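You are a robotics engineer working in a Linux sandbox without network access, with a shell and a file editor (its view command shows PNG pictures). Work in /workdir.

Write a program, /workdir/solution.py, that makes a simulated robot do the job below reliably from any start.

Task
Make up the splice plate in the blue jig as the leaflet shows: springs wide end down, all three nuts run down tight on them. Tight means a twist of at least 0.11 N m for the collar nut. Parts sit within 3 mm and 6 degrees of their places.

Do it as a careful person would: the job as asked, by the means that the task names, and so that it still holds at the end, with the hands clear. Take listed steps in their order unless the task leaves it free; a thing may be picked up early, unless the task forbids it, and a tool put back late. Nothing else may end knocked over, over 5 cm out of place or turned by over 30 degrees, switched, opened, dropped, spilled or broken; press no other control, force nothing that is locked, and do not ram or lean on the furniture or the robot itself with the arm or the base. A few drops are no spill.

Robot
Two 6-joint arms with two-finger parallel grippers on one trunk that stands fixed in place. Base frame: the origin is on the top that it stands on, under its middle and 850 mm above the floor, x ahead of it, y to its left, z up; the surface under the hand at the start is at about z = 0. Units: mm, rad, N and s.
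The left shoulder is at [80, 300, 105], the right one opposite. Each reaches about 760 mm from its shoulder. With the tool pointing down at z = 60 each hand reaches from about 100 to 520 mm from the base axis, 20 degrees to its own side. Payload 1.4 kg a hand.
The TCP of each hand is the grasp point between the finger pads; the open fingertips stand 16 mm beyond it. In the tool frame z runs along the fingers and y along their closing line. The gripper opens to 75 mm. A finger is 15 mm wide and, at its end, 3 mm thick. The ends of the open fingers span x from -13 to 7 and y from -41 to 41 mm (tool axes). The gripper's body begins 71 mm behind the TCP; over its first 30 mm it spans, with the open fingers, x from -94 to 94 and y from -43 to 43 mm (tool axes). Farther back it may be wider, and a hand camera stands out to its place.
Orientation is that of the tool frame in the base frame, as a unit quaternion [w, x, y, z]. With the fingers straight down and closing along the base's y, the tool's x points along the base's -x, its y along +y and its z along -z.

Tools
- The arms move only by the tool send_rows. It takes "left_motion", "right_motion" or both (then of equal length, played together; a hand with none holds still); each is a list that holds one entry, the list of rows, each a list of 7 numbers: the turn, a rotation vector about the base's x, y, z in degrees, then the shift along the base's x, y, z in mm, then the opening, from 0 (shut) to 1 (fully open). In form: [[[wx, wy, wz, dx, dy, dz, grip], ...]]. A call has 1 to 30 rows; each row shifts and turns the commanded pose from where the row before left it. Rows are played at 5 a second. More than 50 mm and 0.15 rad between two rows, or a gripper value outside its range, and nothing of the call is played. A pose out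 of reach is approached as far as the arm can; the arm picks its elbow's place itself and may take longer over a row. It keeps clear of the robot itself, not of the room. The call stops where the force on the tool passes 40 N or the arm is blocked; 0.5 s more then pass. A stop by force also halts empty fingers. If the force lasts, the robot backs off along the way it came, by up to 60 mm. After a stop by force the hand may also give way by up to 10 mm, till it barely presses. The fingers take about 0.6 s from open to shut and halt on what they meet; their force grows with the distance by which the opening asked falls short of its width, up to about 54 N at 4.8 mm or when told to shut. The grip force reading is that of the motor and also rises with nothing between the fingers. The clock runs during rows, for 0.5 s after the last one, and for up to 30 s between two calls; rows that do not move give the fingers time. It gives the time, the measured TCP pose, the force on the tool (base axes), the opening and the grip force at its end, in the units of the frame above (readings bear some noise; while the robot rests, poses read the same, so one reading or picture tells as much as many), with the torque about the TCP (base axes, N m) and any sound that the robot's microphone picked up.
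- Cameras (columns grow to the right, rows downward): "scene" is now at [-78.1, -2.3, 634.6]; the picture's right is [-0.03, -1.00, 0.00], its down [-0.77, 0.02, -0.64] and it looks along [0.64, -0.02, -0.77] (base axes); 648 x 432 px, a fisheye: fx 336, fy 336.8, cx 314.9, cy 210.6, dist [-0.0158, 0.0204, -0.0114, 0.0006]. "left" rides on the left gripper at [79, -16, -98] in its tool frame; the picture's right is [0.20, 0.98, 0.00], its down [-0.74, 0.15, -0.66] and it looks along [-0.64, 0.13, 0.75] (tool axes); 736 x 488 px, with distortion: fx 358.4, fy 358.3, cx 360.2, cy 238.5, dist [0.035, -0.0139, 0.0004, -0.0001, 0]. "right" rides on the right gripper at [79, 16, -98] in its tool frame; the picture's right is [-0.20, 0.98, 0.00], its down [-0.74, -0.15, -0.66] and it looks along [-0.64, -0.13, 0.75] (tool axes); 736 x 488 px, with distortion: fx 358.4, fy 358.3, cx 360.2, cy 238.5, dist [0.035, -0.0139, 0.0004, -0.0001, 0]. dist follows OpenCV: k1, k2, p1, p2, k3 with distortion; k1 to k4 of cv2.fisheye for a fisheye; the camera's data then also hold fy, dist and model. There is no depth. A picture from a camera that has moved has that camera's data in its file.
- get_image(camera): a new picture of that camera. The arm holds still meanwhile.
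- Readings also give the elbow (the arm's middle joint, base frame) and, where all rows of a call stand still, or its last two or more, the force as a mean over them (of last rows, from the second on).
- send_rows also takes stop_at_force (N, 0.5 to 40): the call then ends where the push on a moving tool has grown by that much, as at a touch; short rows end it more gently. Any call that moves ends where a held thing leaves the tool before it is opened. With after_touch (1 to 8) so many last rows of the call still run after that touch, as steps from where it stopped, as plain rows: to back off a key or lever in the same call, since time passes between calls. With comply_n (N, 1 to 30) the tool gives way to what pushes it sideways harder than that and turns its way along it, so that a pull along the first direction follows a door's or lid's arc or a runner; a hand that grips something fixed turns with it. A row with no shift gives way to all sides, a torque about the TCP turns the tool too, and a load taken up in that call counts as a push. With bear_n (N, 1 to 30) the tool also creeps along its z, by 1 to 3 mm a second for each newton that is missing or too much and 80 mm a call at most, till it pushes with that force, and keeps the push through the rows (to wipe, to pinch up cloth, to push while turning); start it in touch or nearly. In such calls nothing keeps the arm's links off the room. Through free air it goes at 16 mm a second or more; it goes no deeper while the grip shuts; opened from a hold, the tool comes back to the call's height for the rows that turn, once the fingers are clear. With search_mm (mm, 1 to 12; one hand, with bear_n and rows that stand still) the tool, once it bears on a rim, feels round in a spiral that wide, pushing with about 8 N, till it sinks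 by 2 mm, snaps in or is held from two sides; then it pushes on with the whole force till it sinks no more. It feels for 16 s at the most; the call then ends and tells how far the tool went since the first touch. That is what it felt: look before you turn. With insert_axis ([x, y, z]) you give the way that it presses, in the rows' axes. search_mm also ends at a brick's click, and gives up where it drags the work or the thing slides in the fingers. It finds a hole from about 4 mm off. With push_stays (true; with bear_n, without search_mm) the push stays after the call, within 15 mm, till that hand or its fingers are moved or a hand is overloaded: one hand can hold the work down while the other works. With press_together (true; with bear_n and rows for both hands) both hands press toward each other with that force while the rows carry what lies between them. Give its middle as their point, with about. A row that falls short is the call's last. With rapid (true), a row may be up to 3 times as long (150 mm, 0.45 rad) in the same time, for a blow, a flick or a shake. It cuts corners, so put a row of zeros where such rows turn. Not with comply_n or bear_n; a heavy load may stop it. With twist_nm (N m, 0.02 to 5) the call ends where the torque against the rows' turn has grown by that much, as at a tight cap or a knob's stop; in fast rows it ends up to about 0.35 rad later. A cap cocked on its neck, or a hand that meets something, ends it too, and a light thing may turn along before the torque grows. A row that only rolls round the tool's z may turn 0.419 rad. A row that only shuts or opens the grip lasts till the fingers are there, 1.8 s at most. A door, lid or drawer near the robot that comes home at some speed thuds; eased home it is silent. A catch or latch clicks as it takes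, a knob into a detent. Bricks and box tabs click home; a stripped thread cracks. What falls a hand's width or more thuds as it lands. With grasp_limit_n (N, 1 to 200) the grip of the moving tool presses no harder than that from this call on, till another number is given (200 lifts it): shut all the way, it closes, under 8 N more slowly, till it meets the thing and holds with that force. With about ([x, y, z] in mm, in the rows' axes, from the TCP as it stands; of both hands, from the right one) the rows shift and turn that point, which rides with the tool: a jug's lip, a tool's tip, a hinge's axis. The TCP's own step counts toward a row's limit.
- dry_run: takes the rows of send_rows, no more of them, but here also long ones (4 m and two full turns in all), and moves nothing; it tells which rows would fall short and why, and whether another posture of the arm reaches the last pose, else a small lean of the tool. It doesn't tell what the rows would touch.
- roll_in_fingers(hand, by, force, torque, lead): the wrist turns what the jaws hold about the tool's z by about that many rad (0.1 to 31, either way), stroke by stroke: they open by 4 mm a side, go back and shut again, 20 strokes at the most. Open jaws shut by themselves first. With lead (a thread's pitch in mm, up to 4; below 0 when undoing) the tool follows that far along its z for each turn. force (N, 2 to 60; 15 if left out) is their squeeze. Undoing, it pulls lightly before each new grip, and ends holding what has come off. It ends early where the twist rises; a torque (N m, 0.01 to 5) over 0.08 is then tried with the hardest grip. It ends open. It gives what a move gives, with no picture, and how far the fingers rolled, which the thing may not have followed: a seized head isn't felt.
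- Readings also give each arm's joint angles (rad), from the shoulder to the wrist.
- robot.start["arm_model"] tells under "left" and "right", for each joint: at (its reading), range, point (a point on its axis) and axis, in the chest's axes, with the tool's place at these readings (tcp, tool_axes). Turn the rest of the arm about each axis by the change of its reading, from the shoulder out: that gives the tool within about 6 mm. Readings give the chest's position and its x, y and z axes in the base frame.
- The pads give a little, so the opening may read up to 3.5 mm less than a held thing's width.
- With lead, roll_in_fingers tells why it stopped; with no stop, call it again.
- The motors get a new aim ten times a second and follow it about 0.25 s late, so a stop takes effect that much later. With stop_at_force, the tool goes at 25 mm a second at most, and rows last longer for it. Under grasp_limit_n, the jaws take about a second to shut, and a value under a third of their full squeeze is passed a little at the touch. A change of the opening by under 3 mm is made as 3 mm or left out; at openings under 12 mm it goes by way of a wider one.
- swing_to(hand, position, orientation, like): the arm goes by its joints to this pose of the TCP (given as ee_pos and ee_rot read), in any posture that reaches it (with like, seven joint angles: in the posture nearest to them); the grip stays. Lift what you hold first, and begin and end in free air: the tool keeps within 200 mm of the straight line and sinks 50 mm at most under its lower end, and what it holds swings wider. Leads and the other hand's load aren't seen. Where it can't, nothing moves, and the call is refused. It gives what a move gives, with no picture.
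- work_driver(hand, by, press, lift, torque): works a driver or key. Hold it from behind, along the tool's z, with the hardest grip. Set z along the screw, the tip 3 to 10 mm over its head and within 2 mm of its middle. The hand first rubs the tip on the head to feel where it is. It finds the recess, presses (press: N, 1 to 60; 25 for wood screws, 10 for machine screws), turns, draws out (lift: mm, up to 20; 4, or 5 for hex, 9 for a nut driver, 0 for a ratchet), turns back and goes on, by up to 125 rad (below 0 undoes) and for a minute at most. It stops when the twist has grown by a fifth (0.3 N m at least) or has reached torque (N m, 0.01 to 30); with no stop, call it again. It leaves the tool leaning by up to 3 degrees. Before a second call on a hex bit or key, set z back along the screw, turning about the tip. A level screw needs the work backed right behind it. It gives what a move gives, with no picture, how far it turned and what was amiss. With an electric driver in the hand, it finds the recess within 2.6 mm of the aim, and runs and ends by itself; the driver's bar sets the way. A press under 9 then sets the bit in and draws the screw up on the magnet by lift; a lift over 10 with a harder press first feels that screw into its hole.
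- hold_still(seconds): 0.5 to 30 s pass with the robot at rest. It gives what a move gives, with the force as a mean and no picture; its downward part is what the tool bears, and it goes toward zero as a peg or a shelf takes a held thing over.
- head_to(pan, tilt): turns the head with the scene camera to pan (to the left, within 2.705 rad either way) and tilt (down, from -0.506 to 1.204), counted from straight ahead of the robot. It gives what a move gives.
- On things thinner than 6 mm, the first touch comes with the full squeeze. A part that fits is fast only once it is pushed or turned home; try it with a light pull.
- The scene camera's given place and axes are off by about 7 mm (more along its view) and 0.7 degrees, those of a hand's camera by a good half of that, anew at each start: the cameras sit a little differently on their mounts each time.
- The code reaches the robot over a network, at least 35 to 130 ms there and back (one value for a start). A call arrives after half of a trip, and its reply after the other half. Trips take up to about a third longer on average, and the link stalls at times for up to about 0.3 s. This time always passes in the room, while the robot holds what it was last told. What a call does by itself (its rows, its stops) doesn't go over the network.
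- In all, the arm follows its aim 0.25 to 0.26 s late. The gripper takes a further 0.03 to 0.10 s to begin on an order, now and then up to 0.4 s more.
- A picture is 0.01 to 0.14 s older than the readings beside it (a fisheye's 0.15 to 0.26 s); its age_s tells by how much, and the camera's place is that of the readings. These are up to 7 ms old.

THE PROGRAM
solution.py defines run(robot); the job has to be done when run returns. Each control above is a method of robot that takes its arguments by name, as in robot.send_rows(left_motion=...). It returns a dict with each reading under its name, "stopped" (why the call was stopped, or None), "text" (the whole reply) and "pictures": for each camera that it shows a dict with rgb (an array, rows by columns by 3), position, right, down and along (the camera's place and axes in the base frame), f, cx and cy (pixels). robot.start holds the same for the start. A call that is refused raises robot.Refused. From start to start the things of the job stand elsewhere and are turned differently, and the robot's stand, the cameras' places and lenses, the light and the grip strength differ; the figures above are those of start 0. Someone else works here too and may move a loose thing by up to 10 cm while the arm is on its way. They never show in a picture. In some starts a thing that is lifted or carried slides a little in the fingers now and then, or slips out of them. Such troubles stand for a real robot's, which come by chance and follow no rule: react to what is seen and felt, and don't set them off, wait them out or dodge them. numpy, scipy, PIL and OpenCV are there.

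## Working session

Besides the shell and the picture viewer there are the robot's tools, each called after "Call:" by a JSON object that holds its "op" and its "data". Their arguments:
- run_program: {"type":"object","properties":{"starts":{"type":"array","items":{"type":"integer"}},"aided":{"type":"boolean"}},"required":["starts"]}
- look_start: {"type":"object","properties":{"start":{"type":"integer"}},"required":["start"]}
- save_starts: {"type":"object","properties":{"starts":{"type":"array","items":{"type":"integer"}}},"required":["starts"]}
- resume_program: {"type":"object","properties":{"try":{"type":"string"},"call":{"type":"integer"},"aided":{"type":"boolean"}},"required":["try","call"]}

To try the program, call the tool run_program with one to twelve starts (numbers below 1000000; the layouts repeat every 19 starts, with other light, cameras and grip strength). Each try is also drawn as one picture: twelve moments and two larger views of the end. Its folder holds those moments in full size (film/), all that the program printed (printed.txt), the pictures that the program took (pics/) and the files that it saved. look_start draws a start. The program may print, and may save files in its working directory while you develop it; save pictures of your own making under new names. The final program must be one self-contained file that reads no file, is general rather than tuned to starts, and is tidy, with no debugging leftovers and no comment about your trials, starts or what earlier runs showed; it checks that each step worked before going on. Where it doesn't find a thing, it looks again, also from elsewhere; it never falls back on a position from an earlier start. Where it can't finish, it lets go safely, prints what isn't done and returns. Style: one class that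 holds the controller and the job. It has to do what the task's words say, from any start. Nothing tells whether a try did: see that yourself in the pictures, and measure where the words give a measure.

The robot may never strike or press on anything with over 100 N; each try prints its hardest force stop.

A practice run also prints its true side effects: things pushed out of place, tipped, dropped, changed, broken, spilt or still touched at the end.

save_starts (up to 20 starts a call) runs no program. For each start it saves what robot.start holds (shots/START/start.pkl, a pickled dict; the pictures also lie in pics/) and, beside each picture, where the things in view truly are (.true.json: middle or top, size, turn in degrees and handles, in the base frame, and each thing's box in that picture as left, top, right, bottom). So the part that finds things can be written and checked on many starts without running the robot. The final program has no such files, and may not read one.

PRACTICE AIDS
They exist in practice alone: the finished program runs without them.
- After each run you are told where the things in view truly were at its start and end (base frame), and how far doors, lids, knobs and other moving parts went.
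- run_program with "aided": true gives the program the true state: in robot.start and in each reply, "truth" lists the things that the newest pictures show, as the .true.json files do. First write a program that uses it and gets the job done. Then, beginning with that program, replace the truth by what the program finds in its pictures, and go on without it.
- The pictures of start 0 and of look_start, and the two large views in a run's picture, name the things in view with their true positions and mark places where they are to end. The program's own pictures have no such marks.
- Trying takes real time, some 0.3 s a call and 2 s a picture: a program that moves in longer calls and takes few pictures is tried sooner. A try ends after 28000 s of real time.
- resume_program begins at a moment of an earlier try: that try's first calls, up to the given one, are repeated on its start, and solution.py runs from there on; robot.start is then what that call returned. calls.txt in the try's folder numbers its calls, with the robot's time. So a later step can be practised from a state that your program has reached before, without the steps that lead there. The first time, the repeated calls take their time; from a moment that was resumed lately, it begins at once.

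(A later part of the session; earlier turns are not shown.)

```bash
cd /workdir; cat src/10_geometry.py src/20_shapes.py src/25_parts.py
```

```text
"""Make up the splice plate in the blue jig: bolts, plate, washers, springs, nuts.

Everything is planned in the jig's frame: the origin lies on the bench under the middle pocket,
x points to the leaflet, y along the jig and z up. Lengths are in mm, angles in degrees unless
they are joint angles, and poses are 4 x 4 matrices. The arms' readings are several mm and degrees
off, so a joint-space correction is learned from the hand cameras' views of the jig and the board,
and every part is measured by fitting its outline to a close picture before it is gripped or set in.
"""
from functools import lru_cache
from itertools import groupby, product
from types import SimpleNamespace

import cv2
import numpy as np
from scipy.spatial.transform import Rotation

EX, EY, EZ = np.eye(3)


# ------------------------------------------------------------------------------------- geometry

def turn(axis, degrees):
    """The rotation matrix for a turn about a unit axis."""
    return Rotation.from_rotvec(np.multiply(axis, degrees), degrees=True).as_matrix()


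def pose_of(position=(0, 0, 0), rotation=np.eye(3)):
    pose = np.eye(4)
    pose[:3, :3], pose[:3, 3] = rotation, position
    return pose


def inverse(pose):
    return pose_of(-pose[:3, 3] @ pose[:3, :3], pose[:3, :3].T)


def apply(pose, points):
    return np.asarray(points, float) @ pose[:3, :3].T + pose[:3, 3]


def shifted(pose, shift):
    return pose_of(pose[:3, 3] + shift, pose[:3, :3])


def backed(pose, distance):
    """A tool pose drawn back along its fingers."""
    return shifted(pose, -distance * pose[:3, 2])


def nudged(pose, step):
    """The pose after a step: a shift and a rotation vector about the pose's own origin."""
    return pose_of(pose[:3, 3] + step[:3], turn(step[3:], 1) @ pose[:3, :3])


def step_between(start, end):
    rotation = Rotation.from_matrix(end[:3, :3] @ start[:3, :3].T)
    return np.r_[end[:3, 3] - start[:3, 3], rotation.as_rotvec(degrees=True)]


def unit(vectors):
    return vectors / np.maximum(np.linalg.norm(vectors, axis=-1, keepdims=True), 1e-9)


def lean_of(pose):
    """How far the pose's z axis is from straight up."""
    return np.degrees(np.arccos(np.clip(pose[2, 2], -1, 1)))


def bearing(vector):
    return np.degrees(np.arctan2(vector[1], vector[0]))


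def wrapped(degrees, period=360):
    return (degrees + period / 2) % period - period / 2


def gap(first, second):
    """The level distance between two poses."""
    return np.linalg.norm(first[:2, 3] - second[:2, 3])


# --------------------------------------------------------------------------------------- shapes
# An edge list has a row for each point on an edge: its place and the edge's direction there.
# A solid is a function that tells how far points lie outside a body (below zero inside it).

def polyline(corners, spacing, closed=False):
    corners = np.array(corners, float)
    rows = []
    for start, end in zip(corners, np.roll(corners, -1, 0) if closed else corners[1:]):
        count = max(1, round(np.linalg.norm(end - start) / spacing))
        along = (np.arange(count)[:, None] + 0.5) / count
        rows.append(np.c_[start + along * (end - start), np.tile(unit(end - start), (count, 1))])
    return np.vstack(rows)


def rectangle(x, y, half_x, half_y, z, spacing):
    """A level rectangle, anticlockwise seen from above."""
    return polyline([(x + i * half_x, y + j * half_y, z) for i, j in ((-1, -1), (1, -1), (1, 1), (-1, 1))],
                    spacing, closed=True)


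def circle(radius, z, count):
    angle = np.arange(count) * 2 * np.pi / count
    cos, sin, zero = np.cos(angle), np.sin(angle), np.zeros(count)
    return np.c_[radius * cos, radius * sin, zero + z, -sin, cos, zero]


def flanks(radius, bottom, top, eye, spacing=2.0):
    """The two lines that bound an upright cylinder as seen from the eye."""
    angles = np.arctan2(eye[1], eye[0]) + np.array([-1, 1]) * np.arccos(min(1, radius / (np.hypot(*eye[:2]) + 1e-6)))
    return np.vstack([polyline([(radius * np.cos(angle), radius * np.sin(angle), z) for z in (bottom, top)], spacing)
                      for angle in angles])


def placed(pose, edges):
    return np.c_[apply(pose, edges[:, :3]), edges[:, 3:] @ pose[:3, :3].T]


def box(points, half_x, half_y, bottom, top, x=0.0, y=0.0):
    return np.maximum(np.maximum(np.abs(points[..., 0] - x) - half_x, np.abs(points[..., 1] - y) - half_y),
                      np.maximum(bottom - points[..., 2], points[..., 2] - top))


def tube(points, outer, inner, bottom, top):
    radius = np.hypot(points[..., 0], points[..., 1])
    return np.maximum(np.maximum(radius - outer, inner - radius),
                      np.maximum(bottom - points[..., 2], points[..., 2] - top))


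def unhidden(edges, eye, solid, depth):
    """The edges whose line of sight to the eye does not pass through a solid within depth."""
    path = edges[:, None, :3] + np.geomspace(0.8, depth, 22)[:, None] * unit(eye - edges[:, :3])[:, None]
    return edges[solid(path).min(1) > -0.25]


# The fixtures.

BOARD_TOP, JIG_TOP, FRAME_TOP, POCKET_FLOOR, PITCH = 12.0, 27.8, 36.0, 26.0, 100.0
BOLT_TOP, PLATE_SEAT = POCKET_FLOOR + 52, 37.0
BOARD_X, BOARD_Y = (-100.0, 290.0), 425.0
POCKETS = (PITCH, 0.0, -PITCH)
BLOCKS, BLOCK_TOP = (-255.0, -320.0, -385.0), 21.0
PLATE_REST, BATTEN_TOP = 293.0, 24.0
GROUND_HEIGHTS = (0.0, BOARD_TOP, BLOCK_TOP, POCKET_FLOOR + 1, BATTEN_TOP + 6, FRAME_TOP, PLATE_SEAT + 6)
LEAFLET_FOOT, LEAFLET_BACK, LEAFLET_SIDE, LEAFLET_TOP, LEAFLET_SLOPE = 96.0, 290.0, 210.0, 277.0, 0.506


def leaflet_solid(points):
    x, y, z = np.moveaxis(points, -1, 0)
    front = (LEAFLET_FOOT + LEAFLET_SLOPE * (z - BOARD_TOP) - x) / np.hypot(1, LEAFLET_SLOPE)
    return np.maximum(np.maximum(np.abs(y) - LEAFLET_SIDE, z - LEAFLET_TOP), np.maximum(x - LEAFLET_BACK, front))


def jig_solid(points):
    frames = [np.maximum(box(points, 20, 30, 0, FRAME_TOP, y=y), -box(points, 7, 18, POCKET_FLOOR, 99, y=y))
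              for y in POCKETS]
    return np.min([box(points, 35.4, 135, 0, POCKET_FLOOR + 1), *frames], 0)


def board_solid(points):
    return np.minimum(points[..., 2], box(points, np.ptp(BOARD_X) / 2, BOARD_Y, -99, BOARD_TOP, np.mean(BOARD_X)))


def about_board(points):
    """The space over and round the board in which loose parts are looked for."""
    return box(points, np.ptp(BOARD_X) / 2 + 60, BOARD_Y + 90, -999, 999, np.mean(BOARD_X) - 20)


def rests_solid(points):
    """The wooden blocks and battens that the washers and the plate lie on."""
    return np.min([box(points, 24, 10, 0, BLOCK_TOP, y=y) for y in BLOCKS]
                  + [box(points, 34, 6, 0, BATTEN_TOP, y=PLATE_REST + y) for y in (-60, 60)], 0)


def board_edges():
    edges = rectangle(np.mean(BOARD_X), 0, np.ptp(BOARD_X) / 2, BOARD_Y, BOARD_TOP, 7)
    return edges[(edges[:, 0] < BOARD_X[1] - 1) | (np.abs(edges[:, 1]) > LEAFLET_SIDE + 40)]


def blue_edges(eye):
    """The borders of the jig's blue as seen from the eye, with the blue to their left."""
    rim = rectangle(0, 0, 35.7, 135, JIG_TOP, 5)
    rim[(np.cross(rim[:, 3:], EZ) * (eye - rim[:, :3])).sum(1) > 0, 2] = BOARD_TOP
    frames = np.vstack([rectangle(0, y, 20.2, 30, FRAME_TOP, 4) for y in POCKETS])
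    frames[:, 3:] *= -1
    return np.vstack([rim, frames])


def jig_edges():
    return np.vstack([rectangle(0, 0, 35.4, 135, JIG_TOP, 5), rectangle(0, 0, 36, 135, BOARD_TOP, 6)]
                     + [rectangle(0, y, *size) for y in POCKETS
                        for size in ((20.2, 30, FRAME_TOP, 3), (7.95, 18.9, FRAME_TOP, 3), (20, 30, JIG_TOP, 6))])


# The hand, in the tool frame.

FINGER_Z = np.array([-60.0, -48.0, -30.0, -11.0, 0.0, 15.0, 16.0])
FINGER_OUTER = np.array([24.0, 23.5, 16.1, 8.1, 5.95, 3.3, 3.1])
FINGER_INNER = 3.9 * (16 - FINGER_Z) / 68 - 0.4
FINGER_FAR = np.array([-70.0, -62.0, -46.5, -29.9, -20.3, -4.1, -3.0])
FINGER_NEAR, FINGER_TIP, FULL_OPENING = 7.0, 17.5, 75.0


def finger_edges(opening):
    """The edges of both fingers that their own camera sees."""
    edges, tip = [], FINGER_Z[-1]
    for side in (-1, 1):
        inner, outer = side * (opening / 2 + FINGER_INNER), side * (opening / 2 + FINGER_OUTER)
        near = np.full(len(FINGER_Z), FINGER_NEAR)
        edges += [polyline(np.c_[near, outer, FINGER_Z][1:6], 2.5),
                  polyline(np.c_[near, inner, FINGER_Z][[1, 5]], 3),
                  polyline(np.c_[FINGER_FAR, inner, FINGER_Z][[3, 4, 6]], 2.5),
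                  polyline([(FINGER_FAR[-1], inner[-1], tip), (FINGER_NEAR - 2, inner[-1], tip)], 1.5),
                  polyline([(FINGER_NEAR, inner[-1], tip), (FINGER_NEAR, outer[-1], tip)], 1.5)]
    return np.vstack(edges)


def finger_corners(opening, side):
    """One finger's four long edges, each as a row of points."""
    return np.array([np.c_[x, side * (opening / 2 + y), FINGER_Z]
                     for x in (np.full(len(FINGER_Z), FINGER_NEAR), FINGER_FAR) for y in (FINGER_INNER, FINGER_OUTER)])


def finger_solid(points, opening):
    x, y, z = np.moveaxis(points, -1, 0)
    far, inner, outer = (np.interp(z, FINGER_Z, line) for line in (FINGER_FAR, FINGER_INNER, FINGER_OUTER))
    side = np.abs(y) - opening / 2
    return np.max([z - FINGER_Z[-1], x - FINGER_NEAR, far - x, inner - side, side - outer], 0)


def hand_solid(points, opening):
    return np.min([finger_solid(points, opening), box(points, 52, 43, -200, -64, -42),
                   box(points, 26, 38, -125, -73, 70), box(points, 52, opening / 2 + 26, -80, -58, -42)], 0)


@lru_cache(None)
def hand_points(opening):
    """Points on the fingers, the gripper's body and its camera, to keep them off things."""
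    def block(*ranges):
        return np.stack(np.meshgrid(*[np.linspace(*limits) for limits in ranges]), -1).reshape(-1, 3)

    fingers = []
    for z in (FINGER_TIP, 9, 0, -11, -22, -34, -46, -60):
        far, inner, outer = (np.interp(z, FINGER_Z, line) for line in (FINGER_FAR, FINGER_INNER, FINGER_OUTER))
        across = block((far, FINGER_NEAR, 2 + int((FINGER_NEAR - far) / 13)), (inner, outer, 2), (z, z, 1))
        fingers += [(across + [0, opening / 2, 0]) * [1, side, 1] for side in (-1, 1)]
    return np.vstack(fingers + [block((-94, 10, 7), (-43, 43, 6), (-100, -62, 2)),
                                block((45, 96, 4), (-38, 38, 5), (-125, -73, 2)),
                                block((-78, -8, 2), (-35, 35, 2), (-200, -135, 3))])


# The parts. Each has its origin in the middle of its underside and its z axis upward when it is set in.

def bolt_solid(points):
    return np.minimum(box(points, 16, 5.8, 0, 9.5), tube(points, np.minimum(5.8, 56 - points[..., 2]), -9, 0, 52))


def bolt_edges(eye):
    arc = np.radians(np.linspace(180, 90, 5))
    half = np.vstack([np.c_[6 * np.cos(arc) - 11, 6 * np.sin(arc)], (17, 6)])
    edges = [polyline(np.c_[np.vstack([half, -half]), np.full(12, z)], 2, closed=True) for z in (0, 9.5)]
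    edges += [polyline([(*corner, 0), (*corner, 9.5)], 2) for corner in (half[-1], -half[-1])]
    return np.vstack(edges + [flanks(5.9, 13, 50, eye), circle(5.9, 49.9, 16), circle(4.6, 52, 16)])


def plate_solid(points):
    holes = np.min([box(points, 9.2, 6.55, -9, 15, x) for x in POCKETS], 0)
    return np.maximum(box(points, 125, 24, 0, 6), -holes)


def plate_edges(_eye):
    return np.vstack([rectangle(0, 0, 125, 24, z, 4) for z in (0, 6)]
                     + [rectangle(x, 0, 9.2, 6.55, z, 2) for x in POCKETS for z in (0, 6)])


def washer_solid(points):
    return tube(points, 17.9, 8.2, 0, 2.6)


def washer_edges(_eye):
    return np.vstack([circle(17.9, 0, 44), circle(17.9, 3, 44), circle(8.2, 0, 28), circle(8.2, 2.4, 28)])


def spring_solid(points):
    return tube(points, 16 - 0.18 * points[..., 2], 13.6 - 0.18 * points[..., 2], 0, 22)


def spring_edges(eye):
    """Those borders of the coil's wire that stand out against the background."""
    turns = np.linspace(0, 4.78, 330)
    radius, z = np.interp(turns, [0, 4.78], [15.05, 10.6]), np.interp(turns, [0.72, 4.06], [1.1, 21.2])
    wire = np.c_[radius * np.cos(2 * np.pi * turns), radius * np.sin(2 * np.pi * turns), z]
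    rays, along = unit(wire - eye), unit(wire[2::2] - wire[:-2:2])
    aside = unit(np.cross(along, rays[1:-1:2]))
    points, along, aside = np.tile(wire[1:-1:2], (2, 1)), np.tile(along, (2, 1)), np.vstack([aside, -aside])
    nearest = np.minimum((unit(points + 1.8 * aside - eye) @ rays.T).max(1), 1)
    free = np.sqrt(2 - 2 * nearest) * np.linalg.norm(points - eye, axis=1) > 1.6
    return np.c_[points + aside, along][free]


def nut_solid(points):
    z = points[..., 2]
    flats = np.abs(points[..., :2] @ [[0, 0.866, 0.866], [1, 0.5, -0.5]]).max(-1) - 9
    bore = np.interp(z, [0, 1, 11.7, 13], [6.2, 5, 5, 6.2])
    return np.minimum(tube(points, np.interp(z, [1, 4.2], [13, 9]), bore, 0, 4.2),
                      np.maximum(flats, tube(points, 22 - np.maximum(z, 11.6), bore, 0, 13)))


def nut_edges(_eye):
    rim = circle(1, 0, 12)[:, :2] * np.tile([10.4, 9.0], 6)[:, None]
    edges = [polyline(np.c_[rim, np.tile(z, 6)], 2, closed=True) for z in ((3.6, 4.2), (11.6, 12.75))]
    edges += [polyline([(*corner, 3.6), (*corner, 11.6)], 2.5) for corner in rim[::2]]
    return np.vstack(edges + [circle(13, 0, 36), circle(13, 1.1, 36), circle(5.05, 11.7, 20), circle(5.05, 1.3, 20)])


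def attitudes(*families):
    """The ways a part may lie, from (tilt, step between the tilt's directions, turns about its own axis)."""
    return [[turn(EZ, direction) @ turn(EX, tilt) @ turn(EZ, own) for direction in range(0, 360, step) for own in turns]
            for tilt, step, turns in families]


def hold(width, step, level, bite, depth, cost=0.0, leans=(0, 45)):
    """A way to grip a part across this width, every step degrees round it and at these leans to its axis.

    The level of the part lies a bite behind the fingertips, which go at most depth below that level.
    """
    return SimpleNamespace(width=width, step=step, level=level, bite=bite, depth=depth, cost=cost, leans=leans)


# Each kind of part:
# - looks the same after a turn of repeat degrees, and is squeezed with that many N;
# - lies in one of its attitudes (the first is upright), or propped on something;
# - enters its place at the height mouth, is brought down toward sink and rests at seat;
# - is set in with the width of its first hold, and with the tool leaning by most_lean at most;
# - comes to stand when let go at one of the tilts rights_from, and lies on its side at the tilt side.

BOLT = SimpleNamespace(
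    name='bolt', count=3, solid=bolt_solid, edges=bolt_edges, height=52, repeat=180, squeeze=50,
    attitudes=attitudes((0, 360, range(0, 180, 12)), (90, 12, [0])), propped=attitudes((72, 20, [0]), (108, 20, [0])),
    mouth=FRAME_TOP, sink=POCKET_FLOOR - 3, seat=POCKET_FLOOR, most_lean=0, rights_from=[0], side=90,
    holds=[hold(11.5, 180, 24, 8, 10), hold(11.5, 15, 28, 8, 10, 5), hold(11.5, 15, 41, 6, 20, 6, (10, 90))])
PLATE = SimpleNamespace(
    name='plate', count=1, solid=plate_solid, edges=plate_edges, height=6, repeat=180, squeeze=200,
    mouth=BOLT_TOP, sink=PLATE_SEAT - 2, seat=PLATE_SEAT, most_lean=30,
    holds=[hold(48, 180, 3, 6, 8), hold(48, 180, 3, 2.7, 2.7, 6)])
WASHER = SimpleNamespace(
    name='washer', count=3, solid=washer_solid, edges=washer_edges, height=3, repeat=15, squeeze=20,
    attitudes=attitudes((0, 360, [0])), propped=attitudes((22, 40, [0])),
    mouth=BOLT_TOP, sink=PLATE_SEAT + 5, seat=PLATE_SEAT + 6, most_lean=25, rights_from=[0], side=None,
    holds=[hold(36, 15, 1.5, 4, 6), hold(36, 15, 1.5, 1.2, 1.2, 6)])
SPRING = SimpleNamespace(
    name='spring', count=3, solid=spring_solid, edges=spring_edges, height=22, repeat=15, squeeze=15,
    attitudes=attitudes((0, 45, [0]), (102, 20, [0, 180]), (180, 60, [0])), propped=attitudes((30, 30, [0, 120, 240])),
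    mouth=BOLT_TOP, sink=PLATE_SEAT + 10, seat=PLATE_SEAT + 9, most_lean=25,
    rights_from=[0, 15, -15, 30, -30], side=102, holds=[hold(30, 15, 8, 5, 5.5, 0, (0, 180))])
NUT = SimpleNamespace(
    name='nut', count=3, solid=nut_solid, edges=nut_edges, height=13, repeat=60, squeeze=25,
    attitudes=attitudes((0, 360, [0, 15, 30, 45]), (180, 360, [0, 20, 40]), (110, 15, [0])),
    propped=attitudes((37, 30, [0, 30]), (145, 40, [0])),
    mouth=BOLT_TOP, sink=BOLT_TOP - 6, seat=BOLT_TOP - 0.5, most_lean=0, rights_from=[0, 20, -20, 40, -40], side=110,
    holds=[hold(19, 60, 8.5, 3.5, 3.8), hold(20, 15, 8.5, 3.5, 3.8, 7), hold(26, 30, 0.5, 3.5, 7, 0, (60, 180))])
STEPS = (BOLT, PLATE, WASHER, SPRING, NUT)
NOTHING = SimpleNamespace(kind=None, match=0.0)
FAINT, FAIR, SURE = 0.33, 0.45, 0.55
THREAD_LEAD, NUT_DOWN, TIGHT = 1.75, SPRING.seat + SPRING.height, 0.18


@lru_cache(None)
def outermost(edges_of):
    """The points on a part's edges as seen from two sides."""
    return np.vstack([edges_of(EX * 999)[:, :3], edges_of(EY * 999)[:, :3]])


@lru_cache(None)
def skin(edges_of):
    """A sparse set of points on a part."""
    points = outermost(edges_of)
    return points[np.unique(np.round(points / 5), axis=0, return_index=True)[1]]


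def points_on(thing):
    return apply(thing.pose, skin(thing.kind.edges))


def without(things, one):
    return [thing for thing in things if thing is not one]


def middle(kind, pose):
    return apply(pose, EZ * kind.height / 2)


def lowest(kind, pose):
    """The height of a part's lowest point."""
    return apply(pose, outermost(kind.edges))[:, 2].min()
```

```bash
cd /workdir; cat src/30_vision.py src/35_recognise.py src/40_arm.py
```

```text
# --------------------------------------------------------------------------------------- vision

EDGE_WEIGHT = 0.5


def make_view(picture, pose):
    """A picture with its camera's pose and the maps that outlines are matched against."""
    rgb = np.asarray(picture['rgb'], np.float32)
    log = np.log(cv2.GaussianBlur(rgb, (0, 0), 0.7) + 25)
    gx, gy = cv2.Sobel(log, -1, 1, 0, scale=1 / 8), cv2.Sobel(log, -1, 0, 1, scale=1 / 8)
    energy = (gx * gx + gy * gy).sum(2)
    floor = max(0.02, 3 * np.sqrt(np.median(energy)))
    grain = np.dstack([(gx * gx - gy * gy).sum(2), 2 * (gx * gy).sum(2)]) / (energy + floor ** 2)[..., None]
    return SimpleNamespace(
        pose=pose, log=log, floor=floor, grain=grain, soft_grain=cv2.GaussianBlur(grain, (0, 0), 1.0),
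        focal=np.array([picture['f'], picture.get('fy', picture['f'])]),
        centre=np.array([picture['cx'], picture['cy']]),
        dist=np.array(picture.get('dist', np.zeros(5)), float),
        fisheye=picture.get('model') == 'fisheye', clear=np.ones(log.shape[:2], np.uint8))


def camera_pose(picture):
    axes = np.array([picture['right'], picture['down'], picture['along']], float).T
    return pose_of(picture['position'], Rotation.from_matrix(axes).as_matrix())


def project(view, points):
    """The pixels of points; those far outside the field of view land outside the picture."""
    local = apply(inverse(view.pose), points)
    x, y = (local[..., i] / np.maximum(local[..., 2], 1.0) for i in (0, 1))
    r2 = x * x + y * y
    if view.fisheye:
        radius = np.sqrt(r2) + 1e-9
        angle = np.arctan(radius)
        gain = angle * np.polyval(np.r_[view.dist[3::-1], 1], angle ** 2) / radius
        return np.stack([x * gain, y * gain], -1) * view.focal + view.centre
    k1, k2, p1, p2, k3 = view.dist
    x, y, r2 = np.clip(x, -5, 5), np.clip(y, -5, 5), np.minimum(r2, 2.5)
    gain = 1 + r2 * (k1 + r2 * (k2 + r2 * k3))
    return np.stack([x * gain + 2 * p1 * x * y + p2 * (r2 + 2 * x * x),
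                     y * gain + p1 * (r2 + 2 * y * y) + 2 * p2 * x * y], -1) * view.focal + view.centre


def back_project(view, pixel, height):
    """The point at this height that a hand camera sees at a pixel."""
    matrix = np.array([[view.focal[0], 0, view.centre[0]], [0, view.focal[1], view.centre[1]], EZ])
    ideal = cv2.undistortPoints(np.array([[pixel]], float), matrix, view.dist).ravel()
    ray = view.pose[:3, :3] @ np.r_[ideal, 1]
    return view.pose[:3, 3] + ray * (height - view.pose[2, 3]) / min(ray[2], -1e-3)


def sample(image, pixels):
    """The image's values at a two-dimensional array of pixels; zero outside the image."""
    return cv2.remap(image, pixels.astype(np.float32), None, cv2.INTER_LINEAR)


def in_sight(view, pixels):
    column, row = np.round(pixels).astype(int).T
    height, width = view.clear.shape
    inside = (column > 3) & (column < width - 4) & (row > 3) & (row < height - 4)
    inside[inside] = view.clear[row[inside], column[inside]] > 0
    return inside


def blueness(view):
    return np.clip((view.log[..., 2] - np.maximum(view.log[..., 0], view.log[..., 1]) - 0.08) / 0.25, 0, 1)


def greenness(view):
    red, green, blue = np.moveaxis(view.log, -1, 0)
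    return np.clip(np.minimum(green - red - 0.05, green - blue + 0.03) / 0.12, 0, 1)


def steeliness(view):
    warmth = np.clip((view.log[..., 0] - view.log[..., 2] - 0.25) / 0.2, 0, 1)
    return (1 - np.max([greenness(view), blueness(view), warmth], 0)) * view.clear


def trace(view, edges):
    """The edge points in sight, with their pixels and the edges' normals in the picture."""
    pixels = project(view, edges[:, :3])
    seen = in_sight(view, pixels)
    edges, pixels = edges[seen], pixels[seen]
    along = unit(project(view, edges[:, :3] + 0.5 * edges[:, 3:]) - pixels)
    return edges, pixels, np.c_[-along[:, 1], along[:, 0]]


def grain_match(grain, pixels, normals):
    """For each row of pixels, how well the picture's edges run across the normals (-1 to 1)."""
    values = sample(grain, pixels)
    return values[..., 0] * (normals[:, 0] ** 2 - normals[:, 1] ** 2) + values[..., 1] * 2 * normals.prod(1)


def support(view, edges):
    """How well the edges in sight match the picture: in the mean, and in their worst direction."""
    shown, pixels, normals = trace(view, edges)
    if len(shown) < 8:
        return 0.0, 0.0
    match = grain_match(view.grain, pixels[None], normals)[0]
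    weights = (circle(1, 0, 16)[:8, :2] @ normals.T) ** 4
    return np.array([match.mean(), (weights @ match / (weights.sum(1) + 1)).min()]) * min(1, 0.3 + len(shown) / len(edges))


def find_edges(view, edges, reach, shade=None):
    """Seeks the picture's edge across each edge point, within reach pixels.

    With a shade map the edge must be a step of that map, down toward the right of its direction.
    Returns the points, the distances to the edges found and their gradients by the points' places.
    """
    edges, pixels, normals = trace(view, edges)
    if len(edges) == 0:
        return np.zeros((0, 3)), np.zeros(0), np.zeros((0, 3))
    points = edges[:, :3]
    gradient = np.stack([((project(view, points + 0.2 * axis) - pixels) * normals).sum(1) / 0.2
                         for axis in np.eye(3)], -1)
    offsets = np.arange(-reach - 1.0, reach + 1.1, 0.5 if reach < 6 else 1.0)
    across = pixels[:, None] + offsets[:, None] * normals[:, None]
    image = view.log if shade is None else shade[..., None]
    ahead, aside = 0.8 * normals[:, None], normals[:, None, ::-1] * [1.1, -1.1]
    rise = sum(sample(image, across + k * aside + ahead) - sample(image, across + k * aside - ahead)
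               for k in (-1, 0, 1)) / 4.8
    if shade is None:
        strength, least = np.linalg.norm(rise, axis=2), view.floor
    else:
        strength, least = -np.sign((np.cross(edges[:, 3:], EZ) * gradient).sum(1))[:, None] * rise, 0.08
    before, peak, after = strength[:, :-2], strength[:, 1:-1], strength[:, 2:]
    merit = (np.minimum(peak, 3 * least) * ((peak > before) & (peak >= after) & (peak > least))
             * np.exp(-0.5 * (offsets[1:-1] / (0.7 * reach)) ** 2))
    rows = np.flatnonzero(merit.max(1) > 0)
    best = merit[rows].argmax(1)
    a, b, c = before[rows, best], peak[rows, best], after[rows, best]
    distance = offsets[best + 1] + 0.5 * (offsets[1] - offsets[0]) * (a - c) / (a - 2 * b + c)
    return points[rows], distance, gradient[rows]


def solve_step(found, origin, stiffness, offset, scale):
    """The robust step about origin that brings points onto their edges, and its information.

    The prior has this stiffness (inverse covariance) and lies at minus offset.
    """
    points, distance, gradient = (np.concatenate(column) for column in zip(*found))
    jacobian = np.c_[gradient, np.radians(np.cross(points - origin, gradient))]
    step = np.zeros(6)
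    for _ in range(5):
        weight = EDGE_WEIGHT / max(scale, 1) ** 2 / (1 + ((distance - jacobian @ step) / scale) ** 2) ** 2
        information = jacobian.T * weight @ jacobian
        step = np.linalg.solve(information + stiffness, jacobian.T * weight @ distance - stiffness @ offset)
    return step, information


def fit_pose(views, edges_of, pose, prior, stiffness, reaches=(4, 3, 2, 2)):
    """Refines a pose so that edges_of(view, pose) lies on the pictures' edges."""
    for reach in reaches:
        found = [find_edges(view, edges_of(view, pose), reach) for view in views]
        step, _ = solve_step(found, pose[:3, 3], stiffness, step_between(prior, pose), reach / 2.5)
        pose = nudged(pose, step)
    return pose


def spread(*sigmas, axes=np.eye(3)):
    """The stiffness of a prior with these standard deviations of shift and turn along the axes."""
    frame = np.kron(np.eye(2), axes)
    return frame @ np.diag(1 / np.square(sigmas)) @ frame.T


def best_shifts(view, edges, shifts, grain, count=1):
    """The shifts of a set of edges that match the picture best, each with its match."""
    shown, pixels, normals = trace(view, edges)
    if len(shown) < max(8, 0.3 * len(edges)):
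        return []
    middle = shown[:, :3].mean(0)
    flow = np.stack([project(view, shown[:, :3] + axis) - pixels for axis in np.eye(3)])
    far = project(view, middle + shifts) - project(view, middle)
    near = shifts @ (project(view, middle + np.eye(3)) - project(view, middle))
    moved = pixels + np.tensordot(shifts, flow, 1) + (far - near)[:, None]
    match = grain_match(grain, moved, normals).mean(1)
    best = []
    for _ in range(count):
        index = match.argmax()
        best.append((match[index], shifts[index]))
        match[np.linalg.norm(shifts - shifts[index], axis=1) < 3] = -1
    return best


def shift_grid(radius, step, axes=(EX, EY)):
    line = np.arange(-radius, radius + 1e-6, step) if radius else np.zeros(1)
    grid = np.stack(np.meshgrid(*[line] * len(axes)), -1).reshape(-1, len(axes))
    return grid[np.linalg.norm(grid, axis=1) <= radius + step / 2] @ np.array(axes)


def part_edges(view, kind, pose, screen=None):
    """The edges of a part at this pose that the view's camera can see."""
    eye = apply(inverse(pose), view.pose[:3, 3])
    edges = kind.edges(eye)
    if kind is not SPRING:
        edges = unhidden(edges, eye, kind.solid, 45)
    edges = placed(pose, edges)
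    return edges if screen is None else unhidden(edges, view.pose[:3, 3], screen, 70)


def mean_over(image, region):
    return cv2.filter2D(image, -1, region / region.sum())


def plan_search(view, shades, corners, height, yaws, match_of):
    """The best match and the pose of a flat pattern in maps of a picture, laid out as seen from above."""
    cell = 3.0
    xs, ys = (np.arange(low, high, cell) for low, high in zip(*corners))
    pixels = project(view, np.stack(np.meshgrid(xs, ys, [height], indexing='ij'), -1)[:, :, 0])
    maps, line = [sample(shade, pixels) for shade in shades], np.arange(-55, 56) * cell
    patch = np.stack(np.meshgrid(line, line, [0], indexing='ij'), -1)[:, :, 0]
    best = (0.0, np.eye(4))
    for yaw in yaws:
        match = match_of(patch @ turn(EZ, yaw), *maps)
        row, column = np.unravel_index(match.argmax(), match.shape)
        if match[row, column] > best[0]:
            best = (match[row, column], pose_of((xs[row], ys[column], 0), turn(EZ, yaw)))
    return best


def jig_in(view):
    """How well a picture from afar shows the jig (1 at best), and its frame within the robot's."""
    def match_of(points, blue, green):
        outside = box(points, 36, 135, -99, 99)
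        frames = np.min([box(points, 20, 30, -99, 99, y=y) for y in POCKETS], 0) < 0
        ring = (outside > 3) & (outside < 18)
        return ((mean_over(blue, (outside < 0) & ~frames) - mean_over(blue, ring) - mean_over(blue, frames) / 2)
                * np.sqrt(np.clip(mean_over(green, ring), 0, 1)))

    return plan_search(view, (blueness(view), greenness(view)), ((0, -900), (800, 900)), JIG_TOP - 4,
                       range(-45, 46, 3), match_of)


def plate_in(view, height):
    """How well a picture shows a long steel slab at this height, and its pose."""
    def match_of(points, steel):
        outside = box(points, 125, 24, -99, 99)
        return mean_over(steel, outside < 0) - mean_over(steel, (outside > 3) & (outside < 15))

    match, pose = plan_search(view, [steeliness(view)], ((-200, -560), (290, 560)), height + PLATE.height,
                              range(0, 180, 3), match_of)
    return match, shifted(pose, EZ * height)


def busy_spots(view):
    """Points about the board where the picture has strong edges in all directions, the busiest first."""
    strong = np.clip((np.linalg.norm(view.grain, axis=2) - 0.45) / 0.3, 0, 1) * view.clear
    grain = view.grain * strong[..., None]
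    busy = (cv2.GaussianBlur(np.linalg.norm(grain, axis=2), (0, 0), 11)
            - np.linalg.norm(cv2.GaussianBlur(grain, (0, 0), 11), axis=2))
    peaks = np.argwhere((busy > 0.2) & (busy == cv2.dilate(busy, np.ones((31, 31)))))
    spots = [back_project(view, peak[::-1], 20.0) for peak in sorted(peaks, key=lambda peak: -busy[tuple(peak)])]
    eye = view.pose[:3, 3]
    return [spot for spot in spots if np.linalg.norm(spot - eye) < 350 and about_board(spot) < 0
            and spot[0] < BOARD_X[1] and leaflet_solid(np.linspace(spot, eye, 20)).min() > 0]


def covers(view, points, spot, margin=11.0):
    """Whether any of the points appears within a margin of the spot."""
    eye = view.pose[:3, 3]
    return np.linalg.norm(unit(points - eye) - unit(spot - eye), axis=1).min() * np.linalg.norm(spot - eye) < margin


def resting(view, kind, rotation, spot, height):
    """The pose of a part that lies at this height, with its middle where the camera sees the spot."""
    pose = pose_of((0, 0, 0), rotation)
    pose[2, 3] = height - lowest(kind, pose)
    centre, ray = middle(kind, pose), spot - view.pose[:3, 3]
    return shifted(pose, spot + ray * (centre[2] - spot[2]) / ray[2] - centre)


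def refined(view, kind, pose, sigmas, screen=None, axes=np.eye(3)):
    """A part fitted to the picture from a near pose, with how well it matches (1 at best)."""
    centre = pose_of(EZ * kind.height / 2)

    def edges_of(_view, centred):
        return part_edges(view, kind, centred @ inverse(centre), screen)

    pose = fit_pose([view], edges_of, pose @ centre, pose @ centre, spread(*sigmas, axes=axes))
    return SimpleNamespace(kind=kind, pose=pose @ inverse(centre), match=np.mean(support(view, edges_of(view, pose))),
                           failures=0)


def matches(view, kind, poses, shifts, screen=None):
    """Each pose at the one of these shifts that suits the picture best, the best first."""
    found = [(match, shifted(pose, shift)) for pose in poses
             for match, shift in best_shifts(view, part_edges(view, kind, pose, screen), shifts, view.soft_grain)]
    return [pose for _, pose in sorted(found, key=lambda item: -item[0])]


def best_of(things):
    return max(things, key=lambda thing: thing.match, default=NOTHING)


def best_fit(view, kind, poses, shifts, sigmas, screen=None, axes=np.eye(3)):
    """The best fit of a part near one of these poses, shifted by one of these shifts."""
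    return best_of(refined(view, kind, pose, sigmas, screen, axes)
                   for pose in matches(view, kind, poses, shifts, screen)[:3])


def is_bare_board(view, thing):
    """Whether the picture shows mostly the green board where a thing should be."""
    inside = np.zeros_like(view.clear)
    hull = cv2.convexHull(project(view, points_on(thing)).round().astype(np.int32))
    cv2.fillConvexPoly(inside, hull, 1)
    return cv2.mean(greenness(view), inside)[0] > 0.62


def recognise(view, spot, kinds, ground, reach=26):
    """The part of one of these kinds that lies at a spot in the picture, in whatever way."""
    def stands(kind, pose, height):
        foot = np.r_[middle(kind, pose)[:2], height - 1]
        return (ground(foot + shift_grid(6, 6)) < 0).any() and ground(apply(pose, skin(kind.edges))).min() > -6.5 \
            and (ground(foot + shift_grid(9, 9) + EZ * 3) > 0).any()

    around = spot * [1, 1, 0] + shift_grid(36, 9)
    uneven = any(np.ptp(np.sign(ground(around + EZ * (height + 2)))) for height in GROUND_HEIGHTS)
    families = ([(kind, kind.attitudes[0], 1.0) for kind in kinds]
                + [(kind, family, 0.95) for kind in kinds for family in kind.attitudes[1:]]
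                + [(kind, family, 0.9) for kind in kinds for family in kind.propped if uneven])
    best = NOTHING
    for index, (kind, rotations, weight) in enumerate(families):
        if best.match > 0.75 and index >= len(kinds):
            break
        poses = [resting(view, kind, rotation, spot, BOARD_TOP) for rotation in rotations]
        for rough, height in product(matches(view, kind, poses, shift_grid(reach, 1.5))[:2], GROUND_HEIGHTS):
            pose = resting(view, kind, rough[:3, :3], middle(kind, rough), height)
            if stands(kind, pose, height):
                tilt = 0.5 if lean_of(pose) % 180 == 0 else 8 if weight == 0.9 else 3
                thing = refined(view, kind, pose, (3, 3, tilt / 4 + 0.7, tilt, tilt, 15))
                thing.match *= weight
                best = best_of([best, thing])
    return NOTHING if best is NOTHING or is_bare_board(view, best) else best


# ------------------------------------------------------------------------------------------ arm
# Joint angles: azimuth, shoulder, elbow bend, wrist pitch, wrist yaw, roll.

SHOULDER_OUT, SHOULDER_UP, UPPER_ARM, FOREARM, WRIST_LINK = 20.0, 105.0, 264.05, 252.2, 74.0
ELBOW_KINK = np.radians(13.77)
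WRIST_IN_TOOL = np.array([-43.0, 0.0, -167.0])
JOINT_LOW = np.radians([-140, -85, 14, -86, -86, -116])
JOINT_HIGH = np.radians([140, 115, 158, 86.5, 86, 116])
DOWN = np.diag([-1.0, 1.0, -1.0])
STILL = np.zeros(6)
TUCKED = np.radians([-19, 95, 78, 0])
TRAVEL_HEIGHT, APPROACH = 100.0, 55.0
STRIDE, MOST_LAG, TOUCH = 2.5, 6.0, 6.0
SURVEY = ((-40, 130), (-20, 310), (100, 440), (190, 340), (50, 0), (-40, -130), (-20, -330), (100, -250), (110, -430), (200, -340))


def arm_points(base, joints):
    """The elbow, the wrist's pitch joint and the wrist's centre."""
    azimuth, shoulder, bend, pitch = joints[:4]
    slopes = shoulder + np.array([0, bend, bend + ELBOW_KINK + pitch])
    lengths = np.array([UPPER_ARM, FOREARM, WRIST_LINK])
    out = SHOULDER_OUT + np.cumsum(lengths * np.sin(slopes))
    return np.c_[base[0] + out * np.cos(azimuth), base[1] + out * np.sin(azimuth),
                 SHOULDER_UP + np.cumsum(lengths * np.cos(slopes))]


def spin(axis, angle):
    cos, sin, (i, j) = np.cos(angle), np.sin(angle), ((axis + 1) % 3, (axis + 2) % 3)
    matrix = np.eye(3)
    matrix[i, i], matrix[i, j], matrix[j, i], matrix[j, j] = cos, -sin, sin, cos
    return matrix


def tool_pose(base, joints):
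    rotation = (spin(2, joints[0]) @ spin(1, joints[1:4].sum() + ELBOW_KINK)
                @ spin(0, joints[4]) @ spin(2, joints[5]))
    return pose_of(arm_points(base, joints)[2] - rotation @ WRIST_IN_TOOL, rotation)


def joints_for(base, pose):
    """The joint angles for a tool pose; beyond reach the elbow comes out straight."""
    wrist = apply(pose, WRIST_IN_TOOL) - [base[0], base[1], SHOULDER_UP]
    azimuth = np.arctan2(wrist[1], wrist[0])
    local = spin(2, -azimuth) @ pose[:3, :3]
    slope = np.arctan2(local[0, 2], local[2, 2]) % (2 * np.pi)
    out = np.hypot(*wrist[:2]) - SHOULDER_OUT - WRIST_LINK * np.sin(slope)
    up = wrist[2] - WRIST_LINK * np.cos(slope)
    bend = np.arccos(np.clip((out ** 2 + up ** 2 - UPPER_ARM ** 2 - FOREARM ** 2) / (2 * UPPER_ARM * FOREARM), -1, 1))
    shoulder = np.arctan2(out, up) - np.arctan2(FOREARM * np.sin(bend), UPPER_ARM + FOREARM * np.cos(bend))
    return np.array([azimuth, shoulder, bend, slope - shoulder - bend - ELBOW_KINK,
                     np.arcsin(np.clip(-local[1, 2], -1, 1)), np.arctan2(local[1, 0], local[1, 1])])


def pointing(yaw, lean=0.0, sway=0.0):
    """The tool's rotation: fingers down, leaning away from the camera and swayed along their closing line."""
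    return spin(2, np.radians(yaw)) @ DOWN @ spin(1, -np.radians(lean)) @ spin(0, np.radians(sway))


def joint_errors(joints, errors):
    """How far the true joint angles are from those read: six offsets, and four joints' sag."""
    slopes = np.cumsum(joints[1:4]) + [0, 0, ELBOW_KINK]
    lever = np.sin(slopes)
    sag = [0, lever[0] + 0.7 * lever[1] - 1, lever[1] - 1 + 0.4 * lever[2], lever[2], np.sin(joints[4]), 0]
    return np.radians(errors[:6] + np.r_[0, errors[6:10], 0] * sag)


ERROR_SIGMAS = np.r_[1.2, 2.0, 2.5, 2.5, 2.0, 3.0, 0.8, 0.8, 0.8, 0.8, 1.5, 1.5, 1.5]
```

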